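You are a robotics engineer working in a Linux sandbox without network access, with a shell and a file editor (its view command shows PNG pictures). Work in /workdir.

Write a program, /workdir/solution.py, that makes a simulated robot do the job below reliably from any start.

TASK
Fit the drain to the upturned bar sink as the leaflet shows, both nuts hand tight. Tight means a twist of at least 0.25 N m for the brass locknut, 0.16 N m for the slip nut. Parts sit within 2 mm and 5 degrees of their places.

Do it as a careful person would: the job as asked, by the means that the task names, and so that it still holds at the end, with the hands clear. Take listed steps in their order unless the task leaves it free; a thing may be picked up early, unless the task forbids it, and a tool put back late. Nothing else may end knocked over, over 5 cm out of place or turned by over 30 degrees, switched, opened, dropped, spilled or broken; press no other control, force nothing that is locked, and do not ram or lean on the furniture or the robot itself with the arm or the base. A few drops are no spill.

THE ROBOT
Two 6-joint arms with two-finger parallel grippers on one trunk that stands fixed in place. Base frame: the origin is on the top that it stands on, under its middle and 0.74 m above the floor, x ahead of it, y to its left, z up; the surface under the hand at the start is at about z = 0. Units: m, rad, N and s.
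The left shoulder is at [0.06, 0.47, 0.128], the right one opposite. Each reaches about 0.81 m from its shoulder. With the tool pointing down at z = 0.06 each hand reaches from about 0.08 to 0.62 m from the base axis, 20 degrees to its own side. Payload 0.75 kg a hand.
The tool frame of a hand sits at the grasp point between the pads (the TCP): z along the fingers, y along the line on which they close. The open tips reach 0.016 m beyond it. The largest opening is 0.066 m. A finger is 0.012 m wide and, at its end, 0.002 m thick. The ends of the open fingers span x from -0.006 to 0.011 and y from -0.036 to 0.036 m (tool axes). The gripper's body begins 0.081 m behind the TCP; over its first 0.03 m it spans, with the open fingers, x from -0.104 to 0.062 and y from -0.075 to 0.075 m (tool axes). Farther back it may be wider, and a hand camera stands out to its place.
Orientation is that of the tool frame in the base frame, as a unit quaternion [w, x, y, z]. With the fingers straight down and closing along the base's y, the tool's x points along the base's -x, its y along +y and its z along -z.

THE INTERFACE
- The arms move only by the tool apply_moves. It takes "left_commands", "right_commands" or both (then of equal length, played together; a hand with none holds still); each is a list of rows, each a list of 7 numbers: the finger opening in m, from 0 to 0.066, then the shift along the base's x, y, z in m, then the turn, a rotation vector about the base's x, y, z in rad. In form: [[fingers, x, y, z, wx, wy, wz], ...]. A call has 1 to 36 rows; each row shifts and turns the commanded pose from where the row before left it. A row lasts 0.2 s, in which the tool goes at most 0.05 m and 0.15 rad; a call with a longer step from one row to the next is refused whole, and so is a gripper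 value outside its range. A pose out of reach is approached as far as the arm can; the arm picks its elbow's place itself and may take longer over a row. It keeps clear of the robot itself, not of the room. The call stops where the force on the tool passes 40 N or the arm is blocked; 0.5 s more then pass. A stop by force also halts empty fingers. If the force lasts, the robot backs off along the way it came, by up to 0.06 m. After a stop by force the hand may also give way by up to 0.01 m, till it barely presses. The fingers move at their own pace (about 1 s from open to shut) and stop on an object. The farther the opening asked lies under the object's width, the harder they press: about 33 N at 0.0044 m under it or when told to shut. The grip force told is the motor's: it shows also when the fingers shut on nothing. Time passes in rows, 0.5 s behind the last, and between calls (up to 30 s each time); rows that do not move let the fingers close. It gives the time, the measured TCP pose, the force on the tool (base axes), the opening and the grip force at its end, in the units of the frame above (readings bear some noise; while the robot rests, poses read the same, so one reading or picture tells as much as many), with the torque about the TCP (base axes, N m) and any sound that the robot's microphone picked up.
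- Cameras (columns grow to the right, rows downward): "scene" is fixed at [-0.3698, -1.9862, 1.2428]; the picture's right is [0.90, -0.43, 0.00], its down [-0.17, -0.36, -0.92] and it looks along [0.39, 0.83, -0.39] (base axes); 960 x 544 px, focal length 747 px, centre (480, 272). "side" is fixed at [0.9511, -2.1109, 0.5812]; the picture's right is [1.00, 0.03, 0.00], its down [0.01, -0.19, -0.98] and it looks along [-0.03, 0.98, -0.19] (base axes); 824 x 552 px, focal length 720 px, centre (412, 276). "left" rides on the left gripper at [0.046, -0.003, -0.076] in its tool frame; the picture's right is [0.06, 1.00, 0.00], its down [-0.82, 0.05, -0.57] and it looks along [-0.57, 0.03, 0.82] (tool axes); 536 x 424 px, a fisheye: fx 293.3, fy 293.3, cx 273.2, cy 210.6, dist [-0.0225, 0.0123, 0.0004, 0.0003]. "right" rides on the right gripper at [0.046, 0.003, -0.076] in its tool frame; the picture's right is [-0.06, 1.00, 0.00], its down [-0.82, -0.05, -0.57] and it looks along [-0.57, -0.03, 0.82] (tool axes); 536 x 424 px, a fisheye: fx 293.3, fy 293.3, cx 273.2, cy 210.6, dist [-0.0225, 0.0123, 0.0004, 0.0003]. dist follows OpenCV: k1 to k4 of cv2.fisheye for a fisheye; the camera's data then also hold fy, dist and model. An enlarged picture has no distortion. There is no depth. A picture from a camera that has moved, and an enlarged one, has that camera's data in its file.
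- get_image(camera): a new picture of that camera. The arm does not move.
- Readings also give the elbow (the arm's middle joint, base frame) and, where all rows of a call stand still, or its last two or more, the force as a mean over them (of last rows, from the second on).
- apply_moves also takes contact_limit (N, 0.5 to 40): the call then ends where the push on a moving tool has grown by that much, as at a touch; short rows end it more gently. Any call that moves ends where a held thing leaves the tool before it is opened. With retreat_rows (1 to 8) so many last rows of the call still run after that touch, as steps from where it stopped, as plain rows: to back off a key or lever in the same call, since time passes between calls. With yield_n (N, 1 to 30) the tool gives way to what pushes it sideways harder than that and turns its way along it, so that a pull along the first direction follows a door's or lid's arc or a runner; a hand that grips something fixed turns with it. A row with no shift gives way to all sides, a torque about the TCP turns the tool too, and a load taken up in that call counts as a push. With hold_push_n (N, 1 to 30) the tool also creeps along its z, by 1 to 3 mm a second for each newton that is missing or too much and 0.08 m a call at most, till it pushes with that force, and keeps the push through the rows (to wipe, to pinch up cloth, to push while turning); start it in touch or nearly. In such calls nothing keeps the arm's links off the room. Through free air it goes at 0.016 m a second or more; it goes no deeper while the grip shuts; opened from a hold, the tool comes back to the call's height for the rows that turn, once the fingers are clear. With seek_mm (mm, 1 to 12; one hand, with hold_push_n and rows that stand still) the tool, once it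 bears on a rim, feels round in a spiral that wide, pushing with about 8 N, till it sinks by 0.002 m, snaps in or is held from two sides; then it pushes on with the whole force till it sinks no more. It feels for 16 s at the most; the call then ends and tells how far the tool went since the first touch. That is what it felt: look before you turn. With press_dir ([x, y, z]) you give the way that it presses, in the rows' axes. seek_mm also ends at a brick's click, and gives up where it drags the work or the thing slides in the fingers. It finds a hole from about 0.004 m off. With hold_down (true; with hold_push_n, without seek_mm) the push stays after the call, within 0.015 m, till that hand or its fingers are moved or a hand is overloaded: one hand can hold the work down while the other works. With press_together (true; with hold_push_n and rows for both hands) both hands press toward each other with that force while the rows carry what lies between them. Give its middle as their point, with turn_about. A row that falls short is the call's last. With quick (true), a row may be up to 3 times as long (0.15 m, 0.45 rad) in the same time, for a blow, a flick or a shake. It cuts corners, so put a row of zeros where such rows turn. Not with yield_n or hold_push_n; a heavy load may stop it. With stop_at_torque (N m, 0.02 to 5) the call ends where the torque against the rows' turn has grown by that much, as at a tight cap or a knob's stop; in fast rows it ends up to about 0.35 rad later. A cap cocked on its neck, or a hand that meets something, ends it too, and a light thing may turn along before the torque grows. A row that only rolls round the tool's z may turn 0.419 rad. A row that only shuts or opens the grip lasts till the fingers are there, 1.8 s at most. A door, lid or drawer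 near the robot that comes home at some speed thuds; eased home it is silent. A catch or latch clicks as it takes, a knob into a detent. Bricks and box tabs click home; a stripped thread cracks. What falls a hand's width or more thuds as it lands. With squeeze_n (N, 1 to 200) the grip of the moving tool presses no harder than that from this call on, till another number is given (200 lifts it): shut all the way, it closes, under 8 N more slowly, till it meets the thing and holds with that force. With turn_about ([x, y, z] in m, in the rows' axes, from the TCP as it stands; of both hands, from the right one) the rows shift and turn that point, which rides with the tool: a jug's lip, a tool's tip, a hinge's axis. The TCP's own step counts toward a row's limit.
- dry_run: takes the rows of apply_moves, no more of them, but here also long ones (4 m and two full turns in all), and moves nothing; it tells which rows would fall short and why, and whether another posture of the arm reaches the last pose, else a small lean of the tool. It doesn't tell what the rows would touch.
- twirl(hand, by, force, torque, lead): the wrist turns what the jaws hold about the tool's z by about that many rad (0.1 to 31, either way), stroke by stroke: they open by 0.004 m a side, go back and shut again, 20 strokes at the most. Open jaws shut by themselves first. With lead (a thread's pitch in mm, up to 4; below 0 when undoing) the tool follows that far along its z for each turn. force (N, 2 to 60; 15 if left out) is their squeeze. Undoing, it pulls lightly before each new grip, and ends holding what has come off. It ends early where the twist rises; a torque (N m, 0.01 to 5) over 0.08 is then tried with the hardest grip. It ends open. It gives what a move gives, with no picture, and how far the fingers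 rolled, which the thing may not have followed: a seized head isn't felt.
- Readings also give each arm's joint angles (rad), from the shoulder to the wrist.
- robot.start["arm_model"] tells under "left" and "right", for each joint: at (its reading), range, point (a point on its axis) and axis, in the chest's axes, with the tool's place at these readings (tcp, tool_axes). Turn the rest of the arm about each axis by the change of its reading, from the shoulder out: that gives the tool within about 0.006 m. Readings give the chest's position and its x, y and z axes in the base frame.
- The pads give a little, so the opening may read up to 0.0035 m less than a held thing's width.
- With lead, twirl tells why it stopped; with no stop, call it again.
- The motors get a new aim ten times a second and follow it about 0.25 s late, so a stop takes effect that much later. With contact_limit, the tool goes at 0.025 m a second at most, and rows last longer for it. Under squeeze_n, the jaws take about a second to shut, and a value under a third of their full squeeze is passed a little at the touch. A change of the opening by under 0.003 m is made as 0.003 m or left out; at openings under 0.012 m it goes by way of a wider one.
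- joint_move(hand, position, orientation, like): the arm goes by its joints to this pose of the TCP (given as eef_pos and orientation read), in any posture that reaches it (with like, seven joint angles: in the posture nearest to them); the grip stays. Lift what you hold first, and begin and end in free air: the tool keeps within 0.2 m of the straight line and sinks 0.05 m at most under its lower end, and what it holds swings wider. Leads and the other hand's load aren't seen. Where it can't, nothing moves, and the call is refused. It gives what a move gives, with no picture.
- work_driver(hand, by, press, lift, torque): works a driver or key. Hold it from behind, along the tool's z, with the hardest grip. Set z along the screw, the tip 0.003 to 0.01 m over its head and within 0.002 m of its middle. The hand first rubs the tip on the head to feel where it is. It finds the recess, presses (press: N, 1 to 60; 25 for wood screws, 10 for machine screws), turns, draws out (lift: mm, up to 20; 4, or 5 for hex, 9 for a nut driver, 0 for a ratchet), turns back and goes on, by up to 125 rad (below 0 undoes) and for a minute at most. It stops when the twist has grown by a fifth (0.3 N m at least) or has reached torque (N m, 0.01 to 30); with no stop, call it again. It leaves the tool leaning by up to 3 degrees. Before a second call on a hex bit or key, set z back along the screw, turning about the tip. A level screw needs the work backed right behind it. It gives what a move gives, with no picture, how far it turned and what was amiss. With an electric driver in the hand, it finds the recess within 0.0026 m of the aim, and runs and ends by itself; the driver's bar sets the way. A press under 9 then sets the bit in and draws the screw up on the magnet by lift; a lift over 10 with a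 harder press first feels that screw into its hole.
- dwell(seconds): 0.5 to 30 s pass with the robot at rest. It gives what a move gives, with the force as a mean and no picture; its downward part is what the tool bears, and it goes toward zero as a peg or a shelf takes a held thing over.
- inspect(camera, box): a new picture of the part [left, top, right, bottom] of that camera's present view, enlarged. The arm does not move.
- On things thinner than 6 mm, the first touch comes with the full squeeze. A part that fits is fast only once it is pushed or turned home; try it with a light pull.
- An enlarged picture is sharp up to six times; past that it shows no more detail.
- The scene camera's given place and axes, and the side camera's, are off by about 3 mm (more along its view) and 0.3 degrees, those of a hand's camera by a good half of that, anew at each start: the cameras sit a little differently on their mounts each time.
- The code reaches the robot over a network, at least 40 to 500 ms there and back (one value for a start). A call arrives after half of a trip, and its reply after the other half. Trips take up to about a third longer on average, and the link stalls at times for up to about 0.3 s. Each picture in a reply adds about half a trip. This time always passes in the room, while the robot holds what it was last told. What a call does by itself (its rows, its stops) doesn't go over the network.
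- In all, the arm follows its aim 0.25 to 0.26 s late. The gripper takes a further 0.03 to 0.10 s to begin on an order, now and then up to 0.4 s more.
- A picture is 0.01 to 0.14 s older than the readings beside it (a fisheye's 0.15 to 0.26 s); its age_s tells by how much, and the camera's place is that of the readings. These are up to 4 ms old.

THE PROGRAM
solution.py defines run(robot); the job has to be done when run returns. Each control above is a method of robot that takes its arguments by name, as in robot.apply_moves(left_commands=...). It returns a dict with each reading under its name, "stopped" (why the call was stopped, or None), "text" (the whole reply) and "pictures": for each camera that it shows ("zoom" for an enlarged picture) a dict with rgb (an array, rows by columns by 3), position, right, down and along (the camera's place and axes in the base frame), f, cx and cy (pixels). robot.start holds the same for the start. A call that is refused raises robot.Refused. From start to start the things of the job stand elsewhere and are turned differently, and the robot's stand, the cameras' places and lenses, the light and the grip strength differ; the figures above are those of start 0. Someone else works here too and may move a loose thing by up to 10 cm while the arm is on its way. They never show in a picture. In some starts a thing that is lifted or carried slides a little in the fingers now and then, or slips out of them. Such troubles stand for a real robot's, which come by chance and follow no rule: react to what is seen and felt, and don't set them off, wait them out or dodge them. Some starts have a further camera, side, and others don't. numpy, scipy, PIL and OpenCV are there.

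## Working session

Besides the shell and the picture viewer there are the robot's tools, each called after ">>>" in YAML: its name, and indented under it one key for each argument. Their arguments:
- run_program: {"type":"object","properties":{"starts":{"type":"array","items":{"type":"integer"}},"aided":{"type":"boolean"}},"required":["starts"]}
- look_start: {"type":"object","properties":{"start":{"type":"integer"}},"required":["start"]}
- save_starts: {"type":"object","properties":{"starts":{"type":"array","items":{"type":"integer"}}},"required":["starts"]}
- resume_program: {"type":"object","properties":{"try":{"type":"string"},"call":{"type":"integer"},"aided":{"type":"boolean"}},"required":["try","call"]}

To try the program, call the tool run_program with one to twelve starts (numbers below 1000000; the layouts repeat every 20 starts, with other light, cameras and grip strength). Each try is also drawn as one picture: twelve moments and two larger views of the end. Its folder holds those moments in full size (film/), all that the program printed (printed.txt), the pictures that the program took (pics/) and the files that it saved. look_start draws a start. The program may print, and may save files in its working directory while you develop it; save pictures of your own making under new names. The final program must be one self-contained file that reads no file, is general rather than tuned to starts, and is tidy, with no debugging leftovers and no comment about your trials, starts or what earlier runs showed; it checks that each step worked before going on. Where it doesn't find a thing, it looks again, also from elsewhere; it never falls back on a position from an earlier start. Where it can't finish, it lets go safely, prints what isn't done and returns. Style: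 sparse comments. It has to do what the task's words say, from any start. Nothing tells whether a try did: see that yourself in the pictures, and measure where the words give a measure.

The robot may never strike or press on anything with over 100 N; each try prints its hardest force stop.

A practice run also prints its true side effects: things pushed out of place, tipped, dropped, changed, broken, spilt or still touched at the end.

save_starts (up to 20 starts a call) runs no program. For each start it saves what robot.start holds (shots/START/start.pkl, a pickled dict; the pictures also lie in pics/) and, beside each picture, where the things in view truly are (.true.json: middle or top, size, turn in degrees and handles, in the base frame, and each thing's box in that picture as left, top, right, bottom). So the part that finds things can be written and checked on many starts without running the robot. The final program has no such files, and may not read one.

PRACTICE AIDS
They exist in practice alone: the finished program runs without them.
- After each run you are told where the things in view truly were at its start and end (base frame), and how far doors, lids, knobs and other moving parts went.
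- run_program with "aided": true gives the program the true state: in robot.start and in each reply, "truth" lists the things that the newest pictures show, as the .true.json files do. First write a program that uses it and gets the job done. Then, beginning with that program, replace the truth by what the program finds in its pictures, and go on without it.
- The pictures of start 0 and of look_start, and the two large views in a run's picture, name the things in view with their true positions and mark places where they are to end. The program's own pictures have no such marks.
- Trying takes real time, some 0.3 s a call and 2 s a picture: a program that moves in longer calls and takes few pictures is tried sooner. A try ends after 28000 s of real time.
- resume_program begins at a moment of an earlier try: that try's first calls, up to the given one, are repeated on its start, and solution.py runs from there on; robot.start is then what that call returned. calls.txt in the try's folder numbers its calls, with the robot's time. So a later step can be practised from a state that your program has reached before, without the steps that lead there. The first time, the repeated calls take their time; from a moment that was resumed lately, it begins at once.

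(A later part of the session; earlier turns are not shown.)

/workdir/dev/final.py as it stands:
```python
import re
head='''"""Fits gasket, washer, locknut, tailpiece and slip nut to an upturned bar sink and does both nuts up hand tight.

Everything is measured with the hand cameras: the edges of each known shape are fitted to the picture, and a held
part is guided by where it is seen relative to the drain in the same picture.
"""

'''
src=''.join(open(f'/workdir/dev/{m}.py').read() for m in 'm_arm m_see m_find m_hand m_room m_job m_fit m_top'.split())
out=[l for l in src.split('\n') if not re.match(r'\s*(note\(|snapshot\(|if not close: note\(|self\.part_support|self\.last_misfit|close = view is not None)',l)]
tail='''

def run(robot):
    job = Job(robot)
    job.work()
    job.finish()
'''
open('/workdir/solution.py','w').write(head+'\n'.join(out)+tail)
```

```bash
cd /workdir/dev; python3 final.py; cd ..; python3 -m py_compile solution.py; awk 'length>120' solution.py | wc -l; wc -l solution.py; sed -n 1,660p solution.py
```

```text
0
1599 solution.py
"""Fits gasket, washer, locknut, tailpiece and slip nut to an upturned bar sink and does both nuts up hand tight.

Everything is measured with the hand cameras: the edges of each known shape are fitted to the picture, and a held
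part is guided by where it is seen relative to the drain in the same picture.
"""

from contextlib import suppress
from dataclasses import dataclass
from itertools import product

import cv2
import numpy as np
from numpy.lib.stride_tricks import sliding_window_view
from scipy.ndimage import maximum_filter1d
from scipy.optimize import least_squares
from scipy.spatial.transform import Rotation

UP = np.array([0.0, 0.0, 1.0])
OPEN = 0.066
SHANK_TOP = 0.151


def frame(R, p):
    T = np.eye(4)
    T[:3, :3], T[:3, 3] = R, p
    return T


def turn(v):
    return cv2.Rodrigues(np.array(v, float))[0]


def turn_of(R):
    if R.trace() < 2.9:
        return Rotation.from_matrix(R).as_rotvec()
    v = np.array([R[2, 1] - R[1, 2], R[0, 2] - R[2, 0], R[1, 0] - R[0, 1]]) / 2
    return unit(v) * np.arcsin(np.linalg.norm(v))


def twist(A, B):
    """The shift and the turn from pose A to pose B."""
    return np.r_[B[:3, 3] - A[:3, 3], turn_of(B[:3, :3] @ A[:3, :3].T)]


def apply(T, P):
    return np.asarray(P) @ T[:3, :3].T + T[:3, 3]


def inverse(T):
    return frame(T[:3, :3].T, -T[:3, :3].T @ T[:3, 3])


def level(T, height):
    return upright([*T[:2, 3], height], heading(T))


def shifted(T, d):
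    return frame(T[:3, :3], T[:3, 3] + d)


def lifted(T, height):
    return shifted(T, T[:3, 2] * height)


def apart(A, B):
    """How far apart two poses are, seen from above."""
    return np.linalg.norm((A - B)[:2, 3])


def unit(v):
    return v / (np.linalg.norm(v, axis=-1, keepdims=True) + 1e-12)


def angle(a, b):
    return np.arctan2(np.linalg.norm(np.cross(a, b)), a @ b)


def swing(a, b):
    """The shortest turn that takes direction a to direction b."""
    return turn(unit(np.cross(a, b)) * angle(a, b))


def pointing(yaw, lean=0.0):
    """Tool down with its camera looking toward yaw, the fingers leaning that way."""
    return turn(UP * yaw) @ turn([0, -lean, 0]) @ np.diag([-1.0, 1.0, -1.0])


def upright(p, yaw=0.0):
    return frame(turn(UP * yaw), p)


def heading(T):
    return np.arctan2(T[1, 0], T[0, 0])


def tilt(T):
    return angle(T[:3, 2], UP)


def lies(T):
    return tilt(T) > 1.0


def upward(T):
    """The way in which a round part is lifted from where it rests."""
    return UP if lies(T) else T[:3, 2]


def raised(T, height):
    return shifted(T, upward(T) * height)


class Failed(Exception):
    """A step did not work out; it may be tried again."""


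class Stopped(Failed):
    """A move ended early."""


class Lost(Failed):
    """A whole search, for a thing or for a way to take it, found nothing."""


class Arm:
    """One arm, driven in joint space so that the friction lag and the zero error of each joint can be cancelled."""

    JOINTS = [0, 1, 3, 4, 5, 6]
    PACE = [0.08, 0.07, 0.08, 0.13, 0.13, 0.13]

    def __init__(self, robot, name):
        self.robot, self.name = robot, name
        start = robot.start
        model = start["arm_model"][name]
        chest = frame(np.array(start["chest axes"]).T, start["chest position"])
        self.zero = np.array(model["at"])[self.JOINTS]
        self.limits = np.array(model["range"])[self.JOINTS]
        self.axes = unit(np.array(model["axis"])[self.JOINTS]) @ chest[:3, :3].T
        self.points = apply(chest, np.array(model["point"])[self.JOINTS])
        self.home = chest @ frame(turn(turn_of(np.array(model["tool_axes"]).T)), model["tcp"])
        self.shoulder = self.points[1]
        self.bias, self.friction, self.opening = np.zeros(6), np.full(6, 0.7), OPEN
        self.read(start)
        self.anchor()
        if angle(self.pose[:3, 2], -UP) < 0.025:
            self.aim = self.solve(frame(swing(self.pose[:3, 2], -UP) @ self.pose[:3, :3], self.pose[:3, 3]), self.q)

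    def read(self, reply):
        w, x, y, z = reply[self.name + "_orientation"]
        self.angles = np.array(reply[self.name + "_joint angles"])[self.JOINTS]
        self.place(frame(Rotation.from_quat([x, y, z, w]).as_matrix(), reply[self.name + "_eef_pos"]))
        self.width = reply[self.name + "_gripper_width"]
        self.force = np.array(reply[self.name + "_force"])
        self.torque = np.array(reply[self.name + "_wrist_torque"])
        self.reply = reply

    def place(self, pose):
        """Refines the coarsely read joint angles by a pose reading."""
        F, J = self.forward(self.angles)
        weight = np.array([16.0, 16, 16, 2, 2, 2])
        J = J * weight[:, None]
        self.q = self.angles + np.linalg.solve(J.T @ J + np.eye(6), J.T @ (weight * twist(F, pose))) + self.bias
        self.pose = self.forward(self.q)[0]

    def rebias(self, bias):
        self.q, self.bias = self.q - self.bias + bias, bias
        self.pose = self.forward(self.q)[0]

    def anchor(self):
        self.goal, self.aim = self.q, self.q - self.bias
        self.slack = np.array([0.5, 0.4, 0.3, 0.5, 0.5, 0.5])

    def chain(self, q):
        """The tool's pose, and the axis and a point of each joint."""
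        R, p, axes, points = np.eye(3), np.zeros(3), [], []
        for axis, point, by in zip(self.axes, self.points, q - self.zero):
            axes.append(R @ axis)
            points.append(R @ point + p)
            R = R @ turn(axis * by)
            p = points[-1] - R @ point
        return frame(R, p) @ self.home, np.array(axes), np.array(points)

    def forward(self, q):
        T, axes, points = self.chain(q)
        return T, np.vstack([np.cross(axes, T[:3, 3] - points).T, axes.T])

    def solve(self, T, q):
        q = np.array(q, float)
        for _ in range(25):
            F, J = self.forward(q)
            e = twist(F, T)
            if np.abs(e).max() < 1e-5:
                return q
            step = np.linalg.solve(J.T @ J + 1e-6 * np.eye(6), J.T @ e)
            q += step * min(1.0, 0.5 / np.abs(step).max())
        return None

    def posture(self, T):
        """Joint angles for a pose, elbow up and wrist well bent; None where it is out of easy reach."""
        wrist = T[:3, 3] - 0.2 * T[:3, 2] - self.shoulder
        if not 0.21 < np.linalg.norm(wrist) < 0.584:
            return None
        q = np.array([np.arctan2(wrist[1], wrist[0]) * self.axes[0, 2], 0.2, 1.4, 0.0, 1.4, 0.0])
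        F, J = self.forward(q)
        x = F[:3, :3].T @ swing(T[:3, 2], F[:3, 2]) @ T[:3, 0]
        q[5] = np.arctan2(x[1], x[0]) * np.sign(J[3:, 5] @ F[:3, 2])
        q = self.solve(T, q)
        if q is None:
            return None
        if q[4] < 0:
            q[3:] = q[3] + np.pi, -q[4], q[5] + np.pi
        q = (q + np.pi) % (2 * np.pi) - np.pi
        inside = (q > self.limits[:, 0] + 0.1).all() and (q < self.limits[:, 1] - 0.1).all()
        return q if inside and q[4] > 0.42 and abs(q[3]) < 1.9 and abs(q[5]) < 2.7 else None

    def nearest(self, T):
        """A pose and its joint angles, drawn in toward the shoulder or out from it until it is in reach."""
        inward = unit((self.shoulder - T[:3, 3]) * [1, 1, 0])
        for by in (0, *np.arange(0.02, 0.3, 0.02), -0.04, -0.08, -0.12):
            q = self.posture(shifted(T, inward * by))
            if q is not None:
                return shifted(T, inward * by), q
        return T, None

    def bearing(self, p):
        return np.arctan2(p[1] - self.shoulder[1], p[0] - self.shoulder[0])

    def band(self, q):
        """How far each joint's aim has to go back before the joint follows; it grows with the load."""
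        points = self.chain(q)[2]
        lever = np.hypot(*(points[4] - self.shoulder)[:2])
        return self.friction * [0.007, 0.010 + 0.087 * lever, 0.009 + 0.03 * lever, 0.005, 0.007, 0.005]

    def gauge(self):
        """Measures the friction by going to and fro."""
        middle, lag = self.q, np.zeros(6)
        for way in (1, -1, 1, -1):
            self.follow([middle + way * np.array([0.02, -0.025, 0.04, 0.04, 0.04, 0.04]) * t for t in (0.4, 0.8, 1)])
            lag += way * (self.aim - self.q) * [1, -1, 1, 1, 1, 1] / 2
        self.friction = np.clip(0.85 * lag * self.friction / self.band(middle), 0.4, [1, 1.3, 1.1, 0.8, 0.7, 1])

    def follow(self, path, blind=False):
        """Runs through joint angles, one set a row; blind, it goes on from its last goal, not from where it got to."""
        path = list(path)
        while path:
            q, aim, slack, rows = self.goal if blind else self.q, self.aim, self.slack, []
            turned, lag, before = q, slack * self.band(q), self.forward(aim)[0]
            while path and len(rows) < 30:
                goal = path.pop(0)
                moved = np.abs(goal - turned) > 0.0012
                slack = np.where(moved, goal < turned, slack)
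                turned = np.where(moved, goal, turned)
                new = slack * self.band(goal)
                aim, lag, q = aim + goal - q + lag - new, new, goal
                after = self.forward(aim)[0]
                step, before = twist(before, after), after
                parts = int(max(np.linalg.norm(step[:3]) / 0.049, np.linalg.norm(step[3:]) / 0.149)) + 1
                rows += [step / parts] * parts
            start = self.q
            self.rows(rows)
            moved = self.q - start
            wound = np.clip(self.slack - (aim - self.aim - moved) / self.band(self.q), 0, 1)
            self.slack, self.aim, self.goal = np.where(np.abs(moved) > 0.003, slack, wound), aim, q

    def rows(self, rows, **options):
        rows = [[self.opening, *map(float, row)] for row in rows]
        try:
            self.read(self.robot.apply_moves(**{self.name + "_commands": rows}, **options))
        except self.robot.Refused as reason:
            raise Failed(f"a move was refused: {reason}") from None
        if self.reply["stopped"]:
            self.anchor()
            raise Stopped(f"the {self.name} arm was {self.reply['stopped']}")

    def line(self, *goals, step=0.02, blind=False):
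        path, q = [], self.goal if blind else self.q
        T = self.forward(q)[0]
        for goal in goals:
            way = twist(T, goal)
            count = int(max(np.linalg.norm(way[:3]) / step, np.linalg.norm(way[3:]) / 0.11)) + 1
            for t in np.arange(1, count + 1) / count:
                q = self.solve(frame(turn(way[3:] * t) @ T[:3, :3], T[:3, 3] + way[:3] * t), q)
                if q is None or q[2] < 0.3 or q[4] < 0.2:
                    raise Failed(f"the {self.name} arm cannot reach there")
                path.append(q)
            T = goal
        self.follow(path + [q], blind)

    def nudge(self, shift, point):
        """A small shift of a point that rides with the tool, by elbow and wrist alone: they stick least."""
        J = self.forward(self.q)[1]
        J = J[:3] + np.cross(J[3:].T, self.pose[:3, :3] @ point).T
        step = np.zeros(6)
        step[2:5] = np.linalg.solve(J[:, 2:5], shift)
        if -0.004 < step[2] < 0:
            step[2:5] = 0, *np.linalg.solve(J[:2, 3:5], shift[:2])
        count, goal = int(np.linalg.norm(shift) / 0.002) + 1, self.q + step
        back = (np.abs(self.slack - (step < 0)) > 0.5) & (np.abs(step) > 0.002)
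        self.follow([self.q + step * t / count for t in (*range(1, count + 1), count)])
        short = back * np.sign(step) * (goal - self.q)
        self.friction[3:5] = np.clip(self.friction + 45 * short, 0.1, 1)[3:5]

    def roll(self, by, pace=0.4, **options):
        """Turns the tool about its own z, clockwise as it looks."""
        count, before = int(abs(by) / pace) + 1, self.forward(self.aim)[0]
        self.rows([np.r_[0, 0, 0, before[:3, 2] * by / count]] * count, **options)
        self.aim = self.solve(before @ upright([0, 0, 0], by), self.aim - [0, 0, 0, 0, 0, by])

    def fingers(self, opening, squeeze=200):
        self.opening = opening
        self.rows([np.zeros(6)], squeeze_n=squeeze)


def camera_of(picture):
    axes = np.array([picture["right"], picture["down"], picture["along"]]).T
    return frame(turn(turn_of(axes)), picture["position"])


class View:
    """A hand camera's picture."""

    def __init__(self, picture, tool, mount, width):
        self.tool, self.pose, self.width = tool, tool @ mount, width
        self.eye = self.pose[:3, 3]
        self.f, self.centre = picture["f"], np.array([picture["cx"], picture["cy"]])
        self.dist = picture["dist"] if picture.get("model") == "fisheye" else None
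        self.rgb = picture["rgb"]
        self.size = np.array(self.rgb.shape[1::-1])
        self.log = cv2.GaussianBlur(np.log(self.rgb.astype(np.float32) + 25), (0, 0), 0.7)

    def project(self, P):
        X = (P - self.eye) @ self.pose[:3, :3]
        if self.dist is None:
            gain = 1 / np.maximum(X[..., 2], 1e-3)
        else:
            r = np.hypot(X[..., 0], X[..., 1]) + 1e-12
            t = np.arctan2(r, X[..., 2])
            gain = t * np.polyval([*self.dist[::-1], 1.0], t * t) / r
        return self.centre + self.f * X[..., :2] * gain[..., None]

    def sample(self, uv):
        grid = (uv - 0.5).astype(np.float32)
        return cv2.remap(self.log, grid, None, cv2.INTER_LINEAR, borderMode=cv2.BORDER_REPLICATE)

    def inside(self, uv):
        ok = ((uv > 3) & (uv < self.size - 3)).all(-1)
        return ok if self.dist is None else ok & (np.linalg.norm(uv - self.centre, axis=-1) < 305)

    def on_finger(self, P, margin=0.001):
        """Whether the line of sight through each point meets a finger, taken as a wedge."""
        eye = apply(inverse(self.tool), self.eye)
        ray = apply(inverse(self.tool), P) - eye
        hit = np.zeros(P.shape[:-1], bool)
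        for side in (1, -1):
            enter, leave = np.zeros(hit.shape), np.full(hit.shape, 99.0)
            for *normal, limit in ((0, 0, 1, 0.016), (0, -side, 0, -self.width / 2),
                                   (-1, 0, 0.166, 0.0049), (1, 0, 0.166, 0.011),
                                   (0, side, 0.55, 0.011 + self.width / 2)):
                rate, room = ray @ normal, limit + margin - eye @ normal
                t = room / np.where(np.abs(rate) < 1e-9, 1e-9, rate)
                enter = np.where(rate < 0, np.maximum(enter, t), enter)
                leave = np.where(rate < 0, leave, np.minimum(leave, t))
            hit |= enter < leave
        return hit


def circle(count):
    a = (np.arange(count) + 0.5) * 2 * np.pi / count
    return np.c_[np.cos(a), np.sin(a), 0 * a]


class Lathe:
    """A turned shape, in mm: tubes (inner r, outer r, foot z, top z), and the rims and walls that show as edges.

    tone weighs the log colour channels so that the shape stands out from what lies round it.
    """

    def __init__(self, tubes, rims, walls, tone):
        self.tubes = np.array(tubes, float) / 1000
        self.rims = np.array(rims, float) / 1000
        self.walls = np.array(walls, float).reshape(-1, 3) / 1000
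        self.tone = np.array(tone, float)
        self.radius = self.tubes[:, 1].max()
        self.foot, self.top = self.tubes[:, 2].min(), self.tubes[:, 3].max()

    def at(self, height):
        """The same shape, moved along its axis."""
        z = np.array([0, 0, height, height])
        return Lathe(1000 * (self.tubes + z), 1000 * (self.rims + z[1:3]), 1000 * (self.walls + z[1:]), self.tone)

    def hides(self, eye, P, beyond=1.0, grow=0.0):
        ray = (P - eye)[:, None]
        r0, r1, z0, z1 = (self.tubes + grow * np.array([-1, 1, -1, 1])).T
        rise = np.where(np.abs(ray[..., 2]) < 1e-9, 1e-9, ray[..., 2])
        a, b = (z0 - eye[2]) / rise, (z1 - eye[2]) / rise
        enter, leave = np.maximum(np.minimum(a, b), 0), np.minimum(np.maximum(a, b), beyond)
        flat = ray[..., :2]
        nearest = np.clip(-(flat @ eye[:2]) / ((flat * flat).sum(-1) + 1e-12), enter, leave)
        r = [np.linalg.norm(eye[:2] + flat * t[..., None], axis=-1) for t in (enter, leave, nearest)]
        return ((enter < leave) & (np.maximum(r[0], r[1]) > r0) & (r[2] < r1)).any(1)

    def lines(self, eye):
        ring = circle(64)
        P = [ring * r + UP * z for r, z in self.rims]
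        tangent = [np.cross(UP, ring)] * len(P)
        for r, z0, z1 in self.walls:
            z = np.linspace(z0, z1, int((z1 - z0) / 0.003) + 3)[1:-1, None]
            for side in (1, -1):
                a = np.arctan2(eye[1], eye[0]) + side * np.arccos(min(1, r / (np.hypot(*eye[:2]) + 1e-9)))
                P.append(np.array([np.cos(a), np.sin(a), 0]) * r + UP * z)
                tangent.append(np.tile(UP, (len(z), 1)))
        return np.concatenate(P), np.concatenate(tangent)

    def outline(self, eye):
        """Edge points, the way across each edge, and +1 or -1 where that way leaves or enters the shape."""
        P, tangent = self.lines(eye)
        across = unit(np.cross(tangent, P - eye))
        seen = ~self.hides(eye, P, grow=-0.00008)
        ahead, behind = (self.hides(eye, P + across * d, 9.0) for d in (0.0003, -0.0003))
        return P, across, behind * 1.0 - ahead, seen


class Flat:
    """Straight edges, each given by its two ends in mm and the way out of the shape."""

    def __init__(self, edges, spacing, thickness=0.0, tone=(-0.33, -0.33, -0.33)):
        self.thickness, self.tone = thickness, np.array(tone)
        P, along, out = [], [], []
        for a, b, way in np.array(edges, float) / 1000:
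            t = np.linspace(0, 1, int(np.linalg.norm(b - a) / spacing) + 3)[1:-1, None]
            P.append(a + (b - a) * t)
            along.append(np.tile(b - a, (len(t), 1)))
            out.append(np.tile(way, (len(t), 1)))
        self.P, self.along, self.out = np.concatenate(P), np.concatenate(along), np.concatenate(out)

    def outline(self, eye):
        P = self.P - UP * self.thickness * (((eye - self.P) * self.out).sum(1) > 0)[:, None]
        across = unit(np.cross(self.along, P - eye))
        return P, across, np.sign((across * self.out).sum(1)), np.ones(len(P), bool)


def finger_edges(width):
    edges = []
    for y in (500 * width, -500 * width):
        edges += [((-1.5, y, 16), (7.6, y, 16), (0, 0, 1)), ((-2.4, y, 15), (-8.2, y, -20), (-1, 0, 0)),
                  ((8.4, y, 15), (15.8, y, -8), (1, 0, 0))]
    return Flat(edges, 0.0012)


def oblong(x, y, middle, z):
    return ([((2 - x, middle + s * y, z), (x - 2, middle + s * y, z), (0, s, 0)) for s in (1, -1)] +
            [((s * x, middle - y + 1, z), (s * x, middle + y - 1, z), (s, 0, 0)) for s in (1, -1)])


def ring(thickness, tone):
    return Lathe([(24.25, 30, -thickness, 0)], [(r, z) for r in (24.25, 30) for z in (0, -thickness)], [], tone)


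PADS = Flat(oblong(54.3, 15.25, 59.85, -43) + oblong(54.3, 15.25, -59.85, -43), 0.003, 0.0008)
BOARD = Flat(oblong(130, 95, 0, 0), 0.01, 0.012, (0.7, 0, -0.3))
SHANK = Lathe([(15.1, 20.5, -44.5, 0), (15.1, 22.9, -44.5, -17.7)],
              [(15.1, 0), (20.5, 0), (22.9, -17.7), (22.9, -44.5)], [(22.9, -44, -19)], (0.8, 0, -0.8))
GASKET = ring(3.1, (-0.4, -0.4, -0.2))
WASHER = ring(1.5, (1, -1, 0))
LOCKNUT = Lathe([(24, 28.7, -11.8, 0), (24, 30, -11.8, -10.8)],
                [(24, 0), (28.7, 0), (24, -11.8), (30, -11.8)], [], (0, 0.9, -0.9))
SLIP_NUT = Lathe([(21.3, 25.5, -18.3, 0), (16.44, 25.5, -2.8, 0)],
                 [(16.44, 0), (25.5, 0), (16.44, -2.8), (25.5, -18.3)], [], (-0.3, 0, 1))
TAILPIECE = Lathe([(14.95, 15.9, -98, 0), (15, 19, -99.1, -96), (13.5, 14.5, -108, -99)],
                  [(14.95, 0), (15.9, 0), (19, -96), (19, -99.1), (15.9, -96)], [(15.9, -95, -2)], (0, 0, 0))
FALLEN = Lathe([(0, 15.9, -108, 0)], [(15.9, 0), (15.9, -108)], [(15.9, -108, 0)], (-0.2, -0.5, 1.2))
BORE = Lathe([(0, 14.95, -0.3, 0)], [(14.95, 0), (14.95, -0.3)], [], (-0.2, -0.2, -0.1))


def edge_profiles(view, shapes, T, others, reach, fingers):
    """For each visible edge point of the shapes at pose T, the evidence of an edge along the line across it."""
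    eye = apply(inverse(T), view.eye)
    found = []
    for shape in shapes:
        P, across, sign, seen = shape.outline(eye)
        for solid in shapes:
            if solid is not shape and isinstance(solid, Lathe):
                seen = seen & ~solid.hides(eye, P, grow=0.0007)
        P, across = apply(T, P), across @ T[:3, :3].T
        for solid, place in others:
            seen = seen & ~solid.hides(apply(inverse(place), view.eye), apply(inverse(place), P), grow=0.0007)
        seen = seen & view.inside(view.project(P))
        if fingers:
            seen &= ~view.on_finger(P)
        found.append((P[seen], across[seen], sign[seen], np.tile(shape.tone, (seen.sum(), 1))))
    P, across, sign, tone = (np.concatenate(column) for column in zip(*found))
    if len(P) < 20:
        return None
    uv = view.project(P)
    side = view.project(P + 1e-4 * np.cross(across, unit(P - view.eye))) - uv
    side = unit(side)
    normal = np.c_[side[:, 1], -side[:, 0]]
    normal *= np.sign(((view.project(P + 1e-4 * across) - uv) * normal).sum(1))[:, None]
    line = uv[:, None] + np.arange(-reach - 1, reach + 2)[:, None] * normal[:, None]
    colour = sum(view.sample(line + k * side[:, None]) for k in (-1.5, 0, 1.5)) / 3
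    change = colour[:, 2:] - colour[:, :-2]
    strength = np.sqrt((change ** 2).mean(-1))
    agrees = -(change * tone[:, None]).sum(-1) * sign[:, None]
    strength *= np.where(agrees > 0, 1.0, np.where(agrees < 0, 0.35, 0.8))
    slope = np.stack([((view.project(P + 1e-5 * np.eye(3)[k]) - uv) * normal).sum(1) / 1e-5 for k in range(3)], 1)
    return strength, np.c_[slope, np.cross(P - T[:3, 3], slope)], (P, uv, normal)


def crests(strength):
    """Sub-pixel places of the local maxima along each line, and how much each counts, from 0 to 1."""
    a, b, c = strength[:, :-2], strength[:, 1:-1], strength[:, 2:]
    worth = np.where((b >= a) & (b > c), b * b / (b * b + 0.07 ** 2), 0.0)
    place = np.arange(b.shape[1]) - b.shape[1] // 2 + 0.5 * (a - c) / np.minimum(a - 2 * b + c, -1e-9)
    return np.where(worth > 0, place, 99.0), worth


def fit(view, shapes, guess, spread, others=(), fingers=True):
    """The pose near a guess at which the shapes' edges best meet the picture's, and the share of them that do.

    spread holds how far off the guess may be: three shifts and three turns, in the base axes.
    """
    rng = np.random.default_rng(0)
    spread = np.array(spread, float) + 1e-9
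    spread[5] += spread[3] * lies(guess)
    T, x = guess, np.zeros(6)

    def posed(x):
        return frame(turn(x[3:]) @ guess[:3, :3], guess[:3, 3] + x[:3])

    cover = np.diag(spread ** 2)
    for _ in range(5):
        seen = edge_profiles(view, shapes, T, others, 30, fingers)
        if seen is None:
            return T, 0.0
        strength, J = seen[:2]
        worth, start = crests(strength)[1].astype(np.float32), x
        for _ in range(2):
            tries = rng.multivariate_normal(np.zeros(6), cover, 700, method="eigh")
            tries[0] = 0
            offsets = (x - start + tries) @ J.T
            blur = float(np.clip(0.3 * offsets.std(0).mean(), 0.8, 4.0))
            table = np.zeros_like(worth)
            for k in range(-int(2.5 * blur), int(2.5 * blur) + 1):
                table = np.maximum(table, np.roll(worth, k, 1) * np.exp(-0.5 * (k / blur) ** 2))
            table[:, [0, -1]] = 0
            index = np.clip(np.rint(offsets).astype(int) + table.shape[1] // 2, 0, table.shape[1] - 1)
            score = table[np.arange(len(J)), index].mean(1) - 0.003 * (((x + tries) / spread) ** 2).sum(1)
            best = tries[np.argsort(-score)[:25]]
            x = x + best[:8].mean(0)
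            cover = 0.25 * cover + 0.9 * np.cov(best.T)
        T = posed(x)
    for tolerance in (2.0, 1.3, 0.9, 0.7):
        seen = edge_profiles(view, shapes, T, others, 6, fingers)
        if seen is None:
            return T, 0.0
        strength, J = seen[:2]
        place, worth = crests(strength)
        rows, step = np.arange(len(J)), np.zeros(6)
        for _ in range(4):
            weight = worth / (1 + ((place - (J @ step)[:, None]) / tolerance) ** 2) ** 2
            pick = weight.argmax(1)
            w = weight[rows, pick]
            H = J.T @ (J * w[:, None]) + np.diag(1 / spread ** 2)
            step = np.linalg.solve(H, J.T @ (w * place[rows, pick]) - x / spread ** 2)
        x = x + step
        T = posed(x)
    return T, float((worth * (np.abs(place - (J @ step)[:, None]) < 1.0)).max(1).sum() / max(len(J), 60))


def scan(view, shapes, height, yaws=(0.0,), step=0.002, count=4, tipped=0.0):
    """The likeliest poses of the shapes at a height, with their scores.

    The picture is unrolled round the plumb line through the camera, where going round is a mere shift.
    """
    down, round_ = np.meshgrid(np.arange(400) * 0.0033, np.arange(1080) * np.pi / 540, indexing="ij")
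    rays = view.eye + 0.15 * np.dstack([np.sin(down) * np.cos(round_), np.sin(down) * np.sin(round_), -np.cos(down)])
    uv = view.project(rays)
    colour = view.sample(uv)
    colour[~view.inside(uv) | view.on_finger(rays, 0.002)] = np.nan
    stride = max(1, round(step / 0.002))
    windows = sliding_window_view(np.tile(colour, (1, 2, 1)), 1080, axis=1)[..., ::stride]
    eye, found = UP * view.eye[2], []
    for reach, yaw in product(np.arange(0, min(0.45, 2.2 * (eye[2] - height)), step), yaws):
        T = frame(turn(UP * yaw) @ turn([0, tipped, 0]), [reach, 0, height])
        score, known, total = 0.0, 0, 0
        for shape in shapes:
            P, across, sign, seen = shape.outline(apply(inverse(T), eye))
            keep = np.flatnonzero(seen & (sign != 0))[::2]
            sides = []
            for way in (-1, 1):
                X = apply(T, P[keep] + way * step * (sign[:, None] * across)[keep]) - eye
                row = np.rint(np.arctan2(np.hypot(X[:, 0], X[:, 1]), -X[:, 2]) / 0.0033).astype(int)
                column = np.rint(np.arctan2(X[:, 1], X[:, 0]) * 540 / np.pi).astype(int)
                sides.append(windows[np.minimum(row, 399), column % 1080])
            change = sides[0] - sides[1]
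            contrast = shape.tone.astype(np.float32) @ change if shape.tone.any() else np.abs(change).mean(1)
            score = score + np.nansum(np.tanh(contrast / 0.25), 0)
            known, total = known + np.isfinite(contrast).sum(0), total + len(keep)
        score = score / np.maximum(known, 0.7 * total + 1)
        for k in np.flatnonzero((score >= maximum_filter1d(score, 41, mode="wrap")) & (score > 0.2)):
            found.append((score[k], k * stride * np.pi / 540, T))
    best = []
    for score, bearing, T in sorted(found, key=lambda item: -item[0])[:600]:
        T = frame(turn(UP * bearing), view.eye * [1, 1, 0]) @ T
        if len(best) < count and all(np.linalg.norm(T[:3, 3] - U[:3, 3]) > 0.025 for U, _ in best):
            best.append((T, float(score)))
    return best


def streaked(view, T):
    """How clearly the lying tube shows the lengthwise streaks of a mirror, from 0 to 1."""
    eye = apply(inverse(T), view.eye)
    a, z = np.meshgrid(np.arctan2(eye[1], eye[0]) + np.linspace(-1, 1, 24), np.linspace(-0.09, -0.006, 22))
    P = apply(T, np.dstack([0.0159 * np.cos(a), 0.0159 * np.sin(a), z]))
    grey = view.sample(view.project(P)).mean(-1)
    seen = (view.inside(view.project(P)) & ~view.on_finger(P))[1:, 1:]
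    along, across = np.abs(grey[1:, 1:] - grey[:-1, 1:]), np.abs(grey[1:, 1:] - grey[1:, :-1])
    return float((np.tanh(across / 0.06) - np.tanh(along / 0.06))[seen].sum() / seen.size)


def stands_out(view, shape, T, others):
    """How much a ring's top differs from what lies round it in the way that its colour should, from -1 to 1."""
    inner, outer = (apply(T, circle(48) * (shape.radius + d)) for d in (-0.003, 0.006))
    seen = view.inside(view.project(outer)) & ~view.on_finger(inner) & ~view.on_finger(outer)
    for (solid, place), P in product(others, (inner, outer)):
        seen &= ~solid.hides(apply(inverse(place), view.eye), apply(inverse(place), P))
    inner, outer = view.sample(view.project(np.array([inner, outer])))
    return float(np.tanh((inner - outer)[seen] @ shape.tone / 0.25).sum() / max(seen.sum(), 12))


class Hand(Arm):
    """An arm with its camera, whose place on the gripper is taken from where it sees the fingertips."""

    def __init__(self, robot, name):
        super().__init__(robot, name)
        picture = robot.start["pictures"][name]
        self.told = self.mount = inverse(self.pose) @ camera_of(picture)
        self.lens = View(picture, np.eye(4), self.told, OPEN)

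    def find_fingers(self):
        view = self.look()
        T, support = fit(view, [finger_edges(self.width)], view.tool, [0.002] * 3 + [0] * 3, fingers=False)
        if support > 0.6:
            self.mount = inverse(T) @ view.pose
        return support > 0.6

    def look(self, at=None, radius=0.045):
        """A wide picture, or an enlarged one of the ball round a point."""
        if at is None:
            picture = self.robot.get_image(camera=self.name)["pictures"][self.name]
        else:
            lens, at = self.lens, apply(inverse(self.pose), at)
            half = np.clip(lens.f * radius / np.linalg.norm(at - lens.eye), 45, 205)
            middle = np.clip(lens.project(at), half + 1, lens.size - half - 1)
            box = [int(v) for v in (*(middle - half), *(middle + half))]
            picture = self.robot.inspect(camera=self.name, box=box)["pictures"]["zoom"]
        self.place(camera_of(picture) @ inverse(self.told))
        return View(picture, self.pose, self.mount, self.width)
```

```bash
cd /workdir; sed -n 660,1120p solution.py
```

```text
def grid(*axes):
    return np.array(list(product(*axes)), float) / 1000


BODY = np.vstack([grid((-30, 0, 30), np.linspace(-75, 75, 7), (-73, -115)),
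                  grid((45, 62), (-25, 0, 25), (-70, -115)),
                  grid((-55, -80, -104), (-30, 0, 30), (-84, -140))])


def finger_points(opening):
    half = 500 * opening
    return np.vstack([grid((0.166 * z - 5, 13 - 0.3 * z), np.outer((1, -1), (half, half + 11 - 0.55 * z)).flat, [z])
                      for z in (16, 5, -15, -45)])


class Room:
    """What the arms have to keep clear of, as boxes with rounded upright edges."""

    def __init__(self):
        self.solids = {}
        self.put("table", np.eye(4), 2, 2, -1, 0)
        self.put("post", np.eye(4), 0.055, 0.055, 0, 1, 0.055)

    def put(self, name, T, x, y, foot, top, corner=0.0):
        self.solids[name] = inverse(lifted(T, (foot + top) / 2)), np.array([x, y]) - corner, (top - foot) / 2, corner

    def put_round(self, name, T, radius, foot, top):
        self.put(name, T, radius, radius, foot, top, radius)

    def put_sink(self, S):
        self.put("rim", S, 0.13, 0.13, -SHANK_TOP, 0.006 - SHANK_TOP, 0.03)
        self.put("wall", S, 0.11, 0.11, -SHANK_TOP, -0.09, 0.03)
        self.put("sink", S, 0.1, 0.1, -0.09, SHANK.foot, 0.03)
        self.put_round("shank", S, 0.023, SHANK.foot, 0)

    def put_board(self, B):
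        self.put("board", B, 0.13, 0.095, -0.012, 0)
        for y in (-0.064, -0.032, 0.032, 0.064):
            self.put(f"rail {y}", shifted(B, B[:3, :2] @ [-0.083, y]), 0.0385, 0.004, 0, 0.009)
        edge = apply(B, grid((-130, 130), (-95, 95), [0]))[:, 0].max()
        back = frame(turn([0, 0.44, 0]), [edge + 0.01, B[1, 3], 0])
        self.put("leaflet", shifted(back, back[:3, 0] * 0.1), 0.1, 0.25, 0, 0.3)

    def distance(self, P, without=()):
        nearest = np.full(len(P), 9.0)
        for name, (T, half, height, corner) in self.solids.items():
            if name not in without:
                X = np.abs(apply(T, P))
                side = X[:, :2] - half
                side = np.linalg.norm(np.maximum(side, 0), axis=1) + np.minimum(side.max(1), 0) - corner
                over = X[:, 2] - height
                outside = np.hypot(np.maximum(side, 0), np.maximum(over, 0))
                nearest = np.minimum(nearest, outside + np.minimum(np.maximum(side, over), 0))
        return nearest

    def clearance(self, arm, q, points, without=()):
        """How near the arm, and some points that ride with its tool, come to anything."""
        T, _, joints = arm.chain(q)
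        links = np.vstack([np.linspace(joints[2], joints[4], 8), apply(T, [[0, 0, -0.15]])])
        d = self.distance(np.vstack([links, apply(T, points)]), without)
        d[:len(links)] -= 0.04
        return d.min()

    def route(self, arm, goal, points):
        """Joint angles, row by row, on the lowest arch that keeps well clear."""
        end = arm.posture(goal)
        if end is None:
            raise Failed(f"the {arm.name} arm cannot reach there")
        routes = []
        for height in (0.0, 0.12, 0.18, 0.24, 0.3, 0.36):
            tops = [arm.nearest(shifted(T, UP * (height - T[2, 3])))[1] for T in (arm.pose, goal) if T[2, 3] < height]
            stops = [arm.q, *(q for q in tops if q is not None), end]
            path = [q for a, b in zip(stops, stops[1:])
                    for q in np.linspace(a, b, int(np.abs((b - a) / arm.PACE).max()) + 2)[1:]]
            dense = [q for a, b in zip([arm.q] + path, path) for q in ((a + b) / 2, b)]
            clear = np.array([self.clearance(arm, q, points) for q in dense])
            routes.append(((np.maximum(0.035 - clear, 0) ** 2).sum() + 2e-6 * len(path), clear, path))
            if clear.min() > 0.035:
                break
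        _, clear, path = min(routes, key=lambda route: route[0])
        if clear.min() < min(0.003, clear[0] - 0.002):
            raise Failed(f"the {arm.name} arm has no free way there")
        return path + [end, end]


@dataclass(eq=False)
class Part:
    name: str
    shape: Lathe
    rests: tuple  # heights over the shank's top at which its own top may come to rest, the proper one first
    width: float
    inset: float  # how far below its top the pads meet it
    dip: float  # how far below its top the fingertips reach
    lean: float  # the greatest lean of the hand that leaves a good view
    squeeze: float
    opening: float = OPEN
    wall: float = 0.0  # the radius of its wall, if it is held by that
    tip: float = 0.0  # how far it is tipped to start it into a close fit
    seat: float = None  # of a nut, the height of its top when it is screwed home
    pose: np.ndarray = None
    last: np.ndarray = None

    @property
    def lead(self):
        """The middle of the edge that meets the drain first."""
        return UP * self.shape.tubes[-1 if self.tip else 0, 2]

    def stands_out(self, view, T, others):
        """The tailpiece mirrors what is round it, so it is told by its dark mouth."""
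        return stands_out(view, BORE if self.shape is TAILPIECE else self.shape, T, others)

    def hold(self, lean):
        """Its pose in the frame of a tool that leans from its axis."""
        R, x = pointing(0, lean), 0.003 + 0.002 * lean
        z = 0.016 - (self.dip - self.inset - (0.0083 - x) * np.sin(lean)) / np.cos(lean)
        return inverse(frame(R, -UP * self.inset - R @ [x, self.wall, z]))

    def holds(self, T):
        """The ways to take it where it rests at T, each with its cost."""
        if not lies(T):
            return [(lean + 4 * max(0, lean - self.lean), self.hold(lean)) for lean in np.arange(0, 1.01, 0.1)]
        return [(0.1 * abs(lean) + 0.2 * (lean < 0) + 8 * abs(inset - 0.05),
                 inverse(frame(pointing(0, lean), -UP * inset - pointing(0, lean) @ [0.003, 0, 0.007])))
                for lean, inset in product((1.05, 1.3, 1.57, -1.05, -1.3, -1.57), (0.05, 0.025, 0.075))]

    def zoom(self, hand, T):
        return hand.look(apply(T, UP * self.shape.foot / 2), max(0.045, -0.65 * self.shape.foot))


def grip(T, hold, yaw):
    """The pose of a tool that holds a round part at T."""
    return frame(swing(UP, T[:3, 2]) @ turn(UP * yaw), T[:3, 3]) @ inverse(hold)


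def hold_of(tool, T):
    R = tool[:3, :3].T @ T[:3, :3]
    return frame(R @ turn(UP * np.arctan2(-R[1, 0], R[1, 1])), apply(inverse(tool), T[:3, 3]))


def spread(across, along, tip, yaw=0.0):
    return [across, across, along, tip, tip, yaw]


class Bench:
    """The two hands and what they know of the workplace."""

    def __init__(self, robot):
        self.left, self.right = Hand(robot, "left"), Hand(robot, "right")
        self.hand, self.room = self.left, Room()
        self.gasket = Part("gasket", GASKET, (-0.0414, -0.0175), 0.0058, 0.0015, 0.0065, 0.7, 12, 0.024, wall=0.0271)
        self.washer = Part("washer", WASHER, (-0.039, -0.019), 0.059, 0.001, 0.008, 0.7, 14)
        self.locknut = Part("locknut", LOCKNUT, (-0.017, -0.024, -0.009), 0.0575, 0.004, 0.01, 0.7, 20, seat=-0.025)
        self.tailpiece = Part("tailpiece", TAILPIECE, (0.1,), 0.0305, 0.05, 0.06, 0.8, 25, 0.05, tip=0.11)
        self.slip_nut = Part("slip nut", SLIP_NUT, (0.016, 0.01), 0.0495, 0.007, 0.015, 0.62, 20, tip=0.12, seat=0.008)
        self.parts = [self.gasket, self.washer, self.locknut, self.tailpiece, self.slip_nut]
        self.sink = self.board = self.target = self.held = self.hold = None
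        self.stack = {}  # the parts on the drain, each with its height
        self.tight, self.sights, self.misses = [], [], 0

    def use(self, hand):
        if hand is not self.hand:
            self.park()
            self.hand = hand
        return hand

    def park(self):
        self.travel(frame(pointing(0), [0.3, self.hand.shoulder[1], 0.28]))

    def travel(self, goal):
        points = np.vstack([BODY, finger_points(self.hand.width)])
        if self.held:
            shape = self.held.shape
            points = np.vstack([points] + [apply(self.hold, circle(8) * shape.radius + UP * z)
                                           for z in np.linspace(shape.foot, shape.top, 3)])
        self.hand.follow(self.room.route(self.hand, goal, points))

    def withdraw(self):
        up = shifted(self.hand.pose, UP * (0.035 if self.held else 0.025))
        self.hand.line(up, self.hand.nearest(lifted(up, -0.045))[0], step=0.012)

    def face(self, point, back, yaw=0.0, lean=0.0):
        """Points the hand at something from some way back, or from as near as it gets."""
        R = pointing(self.hand.bearing(point) + yaw, lean)
        self.travel(self.hand.nearest(frame(R, point - R @ [-0.2 * back, 0, back]))[0])

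    def mark(self, part, T):
        part.pose = T
        self.room.solids.pop(part.name, None)
        if T is not None:
            part.last = T[:3, 3]
            self.room.put_round(part.name, T, part.shape.radius, part.shape.foot, 0)

    def mark_sink(self, S):
        self.sink = level(S, SHANK_TOP)
        self.room.put_sink(self.sink)
        for part, height in self.stack.items():
            self.mark(part, lifted(self.sink, height))

    def around(self, but=None):
        """The shapes that may hide something."""
        found = [(part.shape, part.pose) for part in self.parts if part is not but and part.pose is not None]
        return found + ([(self.held.shape, self.hand.pose @ self.hold)] if self.held not in (None, but) else [])

    def unchecked(self, part):
        """Whether a part was last known at the drain and has yet to be seen on it."""
        lost = part.pose is None and part.last is not None and part is not self.held
        return lost and np.linalg.norm((part.last - self.sink[:3, 3])[:2]) < 0.06

    def fit_sink(self, view, S, loose):
        shapes = [PADS, SHANK] + [part.shape.at(z) for part, z in self.stack.items() if part.shape.foot < -0.01]
        others = [(part.shape, lifted(S, z)) for part, z in self.stack.items() if part.shape.foot > -0.01]
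        others += [(part.shape, lifted(S, part.rests[0])) for part in self.parts if self.unchecked(part)]
        others += [(self.held.shape, self.hand.pose @ self.hold)] if self.held else []
        return fit(view, shapes, S, loose, others)

    def see_sink(self):
        """The sink as the hand sees it from where it is; None if it doesn't."""
        view, S, support = self.hand.look(), None, 0.0
        if self.sink is not None:
            S, support = self.fit_sink(view, self.sink, spread(0.007, 0.006, 0.04, 0.05))
        if support < 0.5:
            yaw = 0.0 if self.sink is None else heading(self.sink)
            shanks = scan(view, [SHANK], SHANK_TOP, count=3)
            for by, (T, _) in product((0, 0.35, -0.35, 0.7, -0.7, 1.05, -1.05, 1.5), shanks):
                T, share = self.fit_sink(view, upright(T[:3, 3], yaw + by), spread(0.005, 0.008, 0.05, 0.12))
                if share > support:
                    S, support = T, share
                if support > 0.6:
                    break
        if support > 0.3:
            close = self.hand.look(apply(S, -0.03 * UP), 0.09)
            S, support = self.fit_sink(close, S, spread(0.002, 0.002, 0.015, 0.015))
        return S if support > 0.35 else None

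    def seek_sink(self):
        """Looks for the sink from one place after another."""
        places = [(0.28, 0.11), (0.36, 0.1), (0.2, 0.1), (0.28, 0.0), (0.3, 0.22), (0.42, 0.0), (0.15, 0.2)]
        for lean, (x, y) in product((0.0, 0.4), places if self.sink is None else [self.sink[:2, 3], *places]):
            try:
                self.face(np.array([x, y, SHANK_TOP]), 0.22 if self.tailpiece in self.stack else 0.17, lean=lean)
            except Failed:
                continue
            S = self.see_sink()
            if S is not None:
                return S
        raise Lost("the sink is not to be seen")

    def find_sink(self):
        S = self.see_sink()
        if S is None:
            self.withdraw()
            self.mark_sink(self.seek_sink())
            raise Failed("the sink was lost from view")
        self.mark_sink(S)
        return S

    def calibrate(self, S):
        """Adds a sight of the sink, which stands level, and solves for the zero errors of all joints."""
        self.sights.append((self.hand, self.hand.q - self.hand.bias, inverse(self.hand.pose) @ S))

        def misfit(x):
            sink = upright([x[12], x[13], SHANK_TOP], x[14])
            errors = [twist(sink, hand.forward(q + (x[:6] if hand is self.left else x[6:12]))[0] @ seen)
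                      for hand, q, seen in self.sights]
            errors = np.array(errors) / ([0.001] * 3 + [0.007] * 3)
            return np.r_[errors.ravel(), x[:12] / np.tile([0.025] * 5 + [0.08], 2)]

        known = S if self.sink is None else self.sink
        x = np.r_[self.left.bias, self.right.bias, known[:2, 3], heading(known)]
        x = least_squares(misfit, x, loss="soft_l1", f_scale=2).x
        self.left.rebias(x[:6])
        self.right.rebias(x[6:12])
        self.mark_sink(upright([x[12], x[13], 0], x[14]))

    def prepare(self):
        for hand in (self.right, self.left):
            self.hand = hand
            for _ in range(3):
                if hand.find_fingers():
                    break
                hand.roll(0.5)
            if hand is self.right:
                self.park()
        self.calibrate(self.seek_sink())
        for hand, views in ((self.left, ((0.05, 0, 0), (0.05, 1.2, 0.55), (0.05, 0, 0.55), (0.05, -1.2, 0.55))),
                            (self.right, ((0.12, 0, 0.3), (0.07, 0.3, 0.55), (0.07, -0.3, 0.55)))):
            self.use(hand)
            for k, (back, yaw, lean) in enumerate(views):
                self.face(apply(self.sink, 0.02 * UP), back, yaw, lean)
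                if k == 0:
                    hand.gauge()
                S = self.see_sink()
                if S is not None:
                    self.calibrate(S)
        self.survey()

    def survey(self):
        """Finds the board and the parts."""
        middle = self.sink[:3, 3] * [1, 1, 0] - [0.02, 0.26, 0]
        for dx, dy, yaw in ((0, 0, 0.3), (0.06, 0, 0), (-0.06, -0.05, 0.3), (0, -0.12, 0), (0.12, -0.1, -0.3)):
            self.face(middle + [dx, dy, 0], 0.27, yaw)
            view = self.hand.look()
            for part in self.parts:
                if part.pose is None:
                    self.spot(part, view)
            if self.board is None and self.see_board(view):
                middle = self.board[:3, 3]
            if self.board is not None and all(part.pose is not None for part in self.parts):
                return
        if self.board is None:
            raise Lost("the board is not to be seen")
        for part in self.parts:
            if part.pose is None:
                with suppress(Lost):
                    self.search(part)

    def see_board(self, view):
        """Finds the board, with its x away from the rails on which the rings lie."""
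        for T, _ in scan(view, [BOARD], 0.012, np.arange(0, np.pi, 0.08), 0.006, count=2):
            T, support = fit(view, [BOARD], T, spread(0.006, 0.003, 0.015, 0.05))
            if support > 0.6:
                self.board = upright([*T[:2, 3], 0.012], np.arctan(T[1, 0] / T[0, 0]))
                rings = [ring.pose[:3, 3] for ring in (self.gasket, self.washer) if ring.pose is not None]
                if len(rings) == 2 and apply(inverse(self.board), rings)[:, 0].min() > 0.05:
                    self.board = self.board @ upright([0, 0, 0], np.pi)
                self.room.put_board(self.board)
                return True
        return False

    def refit(self, part, view, T, across, along):
        """Fits a part as it was thought to lie, and else as if it had tipped."""
        others = self.around(part)
        T1, support = fit(view, [part.shape], T, spread(across, along, 0.03), others)
        if support < 0.55 and lies(T):
            return self.fit_fallen(view, T)
        if support < 0.62 and part is not self.tailpiece:
            for way in ((0, 0, 0), *circle(4) * 0.3):
                guess = frame(turn(way), T[:3, 3])
                T2, share = fit(view, [part.shape], guess, spread(across + 0.001, along + 0.002, 0.1), others)
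                if share > support + 0.08:
                    T1, support = T2, share - 0.04
        return T1, support

    def in_sight(self, view, point):
        return self.room.distance(np.linspace(view.eye, point, 40), [part.name for part in self.parts]).min() > -0.005

    def spot(self, part, view, floor=0.01):
        """Looks for a part all over a wide picture, and makes sure of it in an enlarged one."""
        shapes = [TAILPIECE, BORE] if part is self.tailpiece else [part.shape]
        for T, score in scan(view, shapes, floor - part.shape.foot + 0.003):
            taken = any(apart(other.pose, T) < 0.025 for other in self.parts if other.pose is not None)
            if score < 0.4 or taken or not self.in_sight(view, apply(T, UP * (part.shape.foot + 0.015))):
                continue
            T, support = fit(view, [part.shape], T, spread(0.004, 0.007, 0.03), self.around(part))
            close = part.zoom(self.hand, T)
            T, support = self.refit(part, close, T, 0.002, 0.004)
            if support > 0.3 and support + part.stands_out(close, T, self.around(part)) > 1.05:
                self.mark(part, T)
                return True
        return False

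    def fit_fallen(self, view, T):
        """The lying tube's ends are faint, so the fit starts from several places along it and at several heights."""
        fits = []
        for along, height in product((-0.07, -0.054, -0.038), (0.018, 0.031, 0.044)):
            ray = apply(T, along * UP) - view.eye
            guess = lifted(frame(T[:3, :3], view.eye + ray * (height - view.eye[2]) / ray[2]), 0.054)
            fits.append(fit(view, [TAILPIECE], guess, spread(0.004, 0.004, 0.07), self.around(self.tailpiece)))
        return max(fits, key=lambda found: found[1])

    def spot_fallen(self, view):
        """Looks for the tailpiece lying on its side, and for the end that has the flange."""
        part = self.tailpiece
        found = scan(view, [FALLEN], 0.024, np.arange(0, np.pi, 0.13), 0.005, 30, np.pi / 2)
        found = [T for T, score in found if score > 0.45 and self.in_sight(view, apply(T, -0.054 * UP))]
        for T in found[:4]:
            close = part.zoom(self.hand, T)
            T = fit(close, [FALLEN], T, spread(0.006, 0.006, 0.06), self.around(part))[0]
            if streaked(close, T) > 0.15:
                ends = T, T @ frame(turn([0, np.pi, 0]), UP * FALLEN.foot)
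                T, support = max((self.fit_fallen(close, end) for end in ends), key=lambda found: found[1])
                if support > 0.5 and streaked(close, T) > 0.22:
                    self.mark(part, T)
                    return True
        return False

    def search(self, part):
        """Looks for a part round where it was last, then all over the bench."""
        sink, board = self.sink[:3, 3], self.board[:3, 3]
        places = [board if part.last is None else part.last, board, board + [0.1, 0.03, 0], board + [-0.1, 0.03, 0],
                  board + [0, -0.15, 0], sink, sink + [0.15, -0.08, 0], sink + [-0.15, -0.05, 0], sink + [0, 0.18, 0],
                  sink + [0.15, 0.08, 0]]
        for yaw, (x, y, _) in product((0.0, 0.9), places):
            self.use(self.right if y < sink[1] - 0.1 else self.left)
            try:
                self.hand.fingers(OPEN)
                self.face(np.array([x, y, 0.03]), 0.24 if self.hand is self.right else 0.3, yaw)
            except Failed:
                continue
            view = self.hand.look()
            fallen = part is self.tailpiece and part.last is not None and self.spot_fallen(view)
            if fallen or self.spot(part, view) or self.spot(part, view, SHANK_TOP + SHANK.foot):
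                return
        raise Lost(f"the {part.name} is not to be seen")


class Handling(Bench):
    """Picking parts up and bringing them onto the drain."""

    def stance(self, hand, T, hold, rise, part=None):
        """The cost and the yaw of the best way to hold a part at T; with the part named, the fingers need room too."""
        best, own = (np.inf, 0.0), [part.name] if part else []
        ways = [(0.08 * abs(by), hand.bearing(T[:3, 3]) + by) for by in sorted(np.arange(-3, 3.1, 0.2), key=abs)]
        if lies(T):
            ways = [(0.0, np.arctan2(*T[1::-1, 2] * hold[2, 0]))]
        for cost, yaw in ways:
            if cost >= best[0]:
                break
            G = grip(T, hold, yaw)
            q = hand.posture(G)
            if q is None or hand.posture(shifted(G, upward(T) * rise)) is None:
                continue
            cost += 0.5 * (max(0, 0.025 - self.room.clearance(hand, q, BODY, own)) / 0.017) ** 2
            if part:
                fingers = apply(G, finger_points(part.opening))
                cost += 0.5 * (max(0, 0.006 - self.room.distance(fingers, own + ["table", "board"]).min()) / 0.005) ** 2
                cost += 30 * max(0, 0.002 - self.room.distance(fingers, own).min())
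            best = min(best, (cost, yaw))
        return best

    def plan(self, part, T, goal, hands):
        """The cheapest way to take a part from T to a goal: cost, hand, hold and yaw."""
        best = (np.inf, None, None, 0.0)
        for (cost, hold), hand in product(part.holds(T), hands):
            if cost < best[0]:
                cost += self.stance(hand, goal, hold, 0.055)[0]
            if cost < best[0]:
                here, yaw = self.stance(hand, T, hold, part.dip + 0.03, part)
                if cost + here < best[0]:
                    best = (cost + here, hand, hold, yaw)
        return best

    def free_spots(self, part):
        """Places on the board where the part could stand, those nearest to the left arm first."""
        P = apply(self.board, grid(range(-40, 101, 20), range(-60, 61, 20), [8]))
        P = P[self.room.distance(P, [part.name, "board", "table"]) > part.shape.radius + 0.012]
        P = P[np.argsort(np.linalg.norm(P - self.left.shoulder, axis=1))]
        return [upright([x, y, self.board[2, 3] - part.shape.foot]) for x, y, _ in P]

    def goal(self, part):
        return lifted(self.sink, (self.tailpiece.rests[0] if part is self.slip_nut else 0) - part.lead[2])

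    def fetch(self, part):
        """Gets a part into a hand that can fit it; where neither reaches both, the right hands it on by the board."""
        best = self.plan(part, part.pose, self.goal(part), (self.left, self.right))
        if best[0] > part.lean + 0.3:
            onward = [(self.plan(part, T, self.goal(part), [self.left])[0], T) for T in self.free_spots(part)[:12]]
            cost, spot = min(onward, key=lambda way: way[0], default=(np.inf, None))
            first = self.plan(part, part.pose, spot, [self.right]) if cost < np.inf else (np.inf,)
            if 0.15 + cost + first[0] < best[0]:
```

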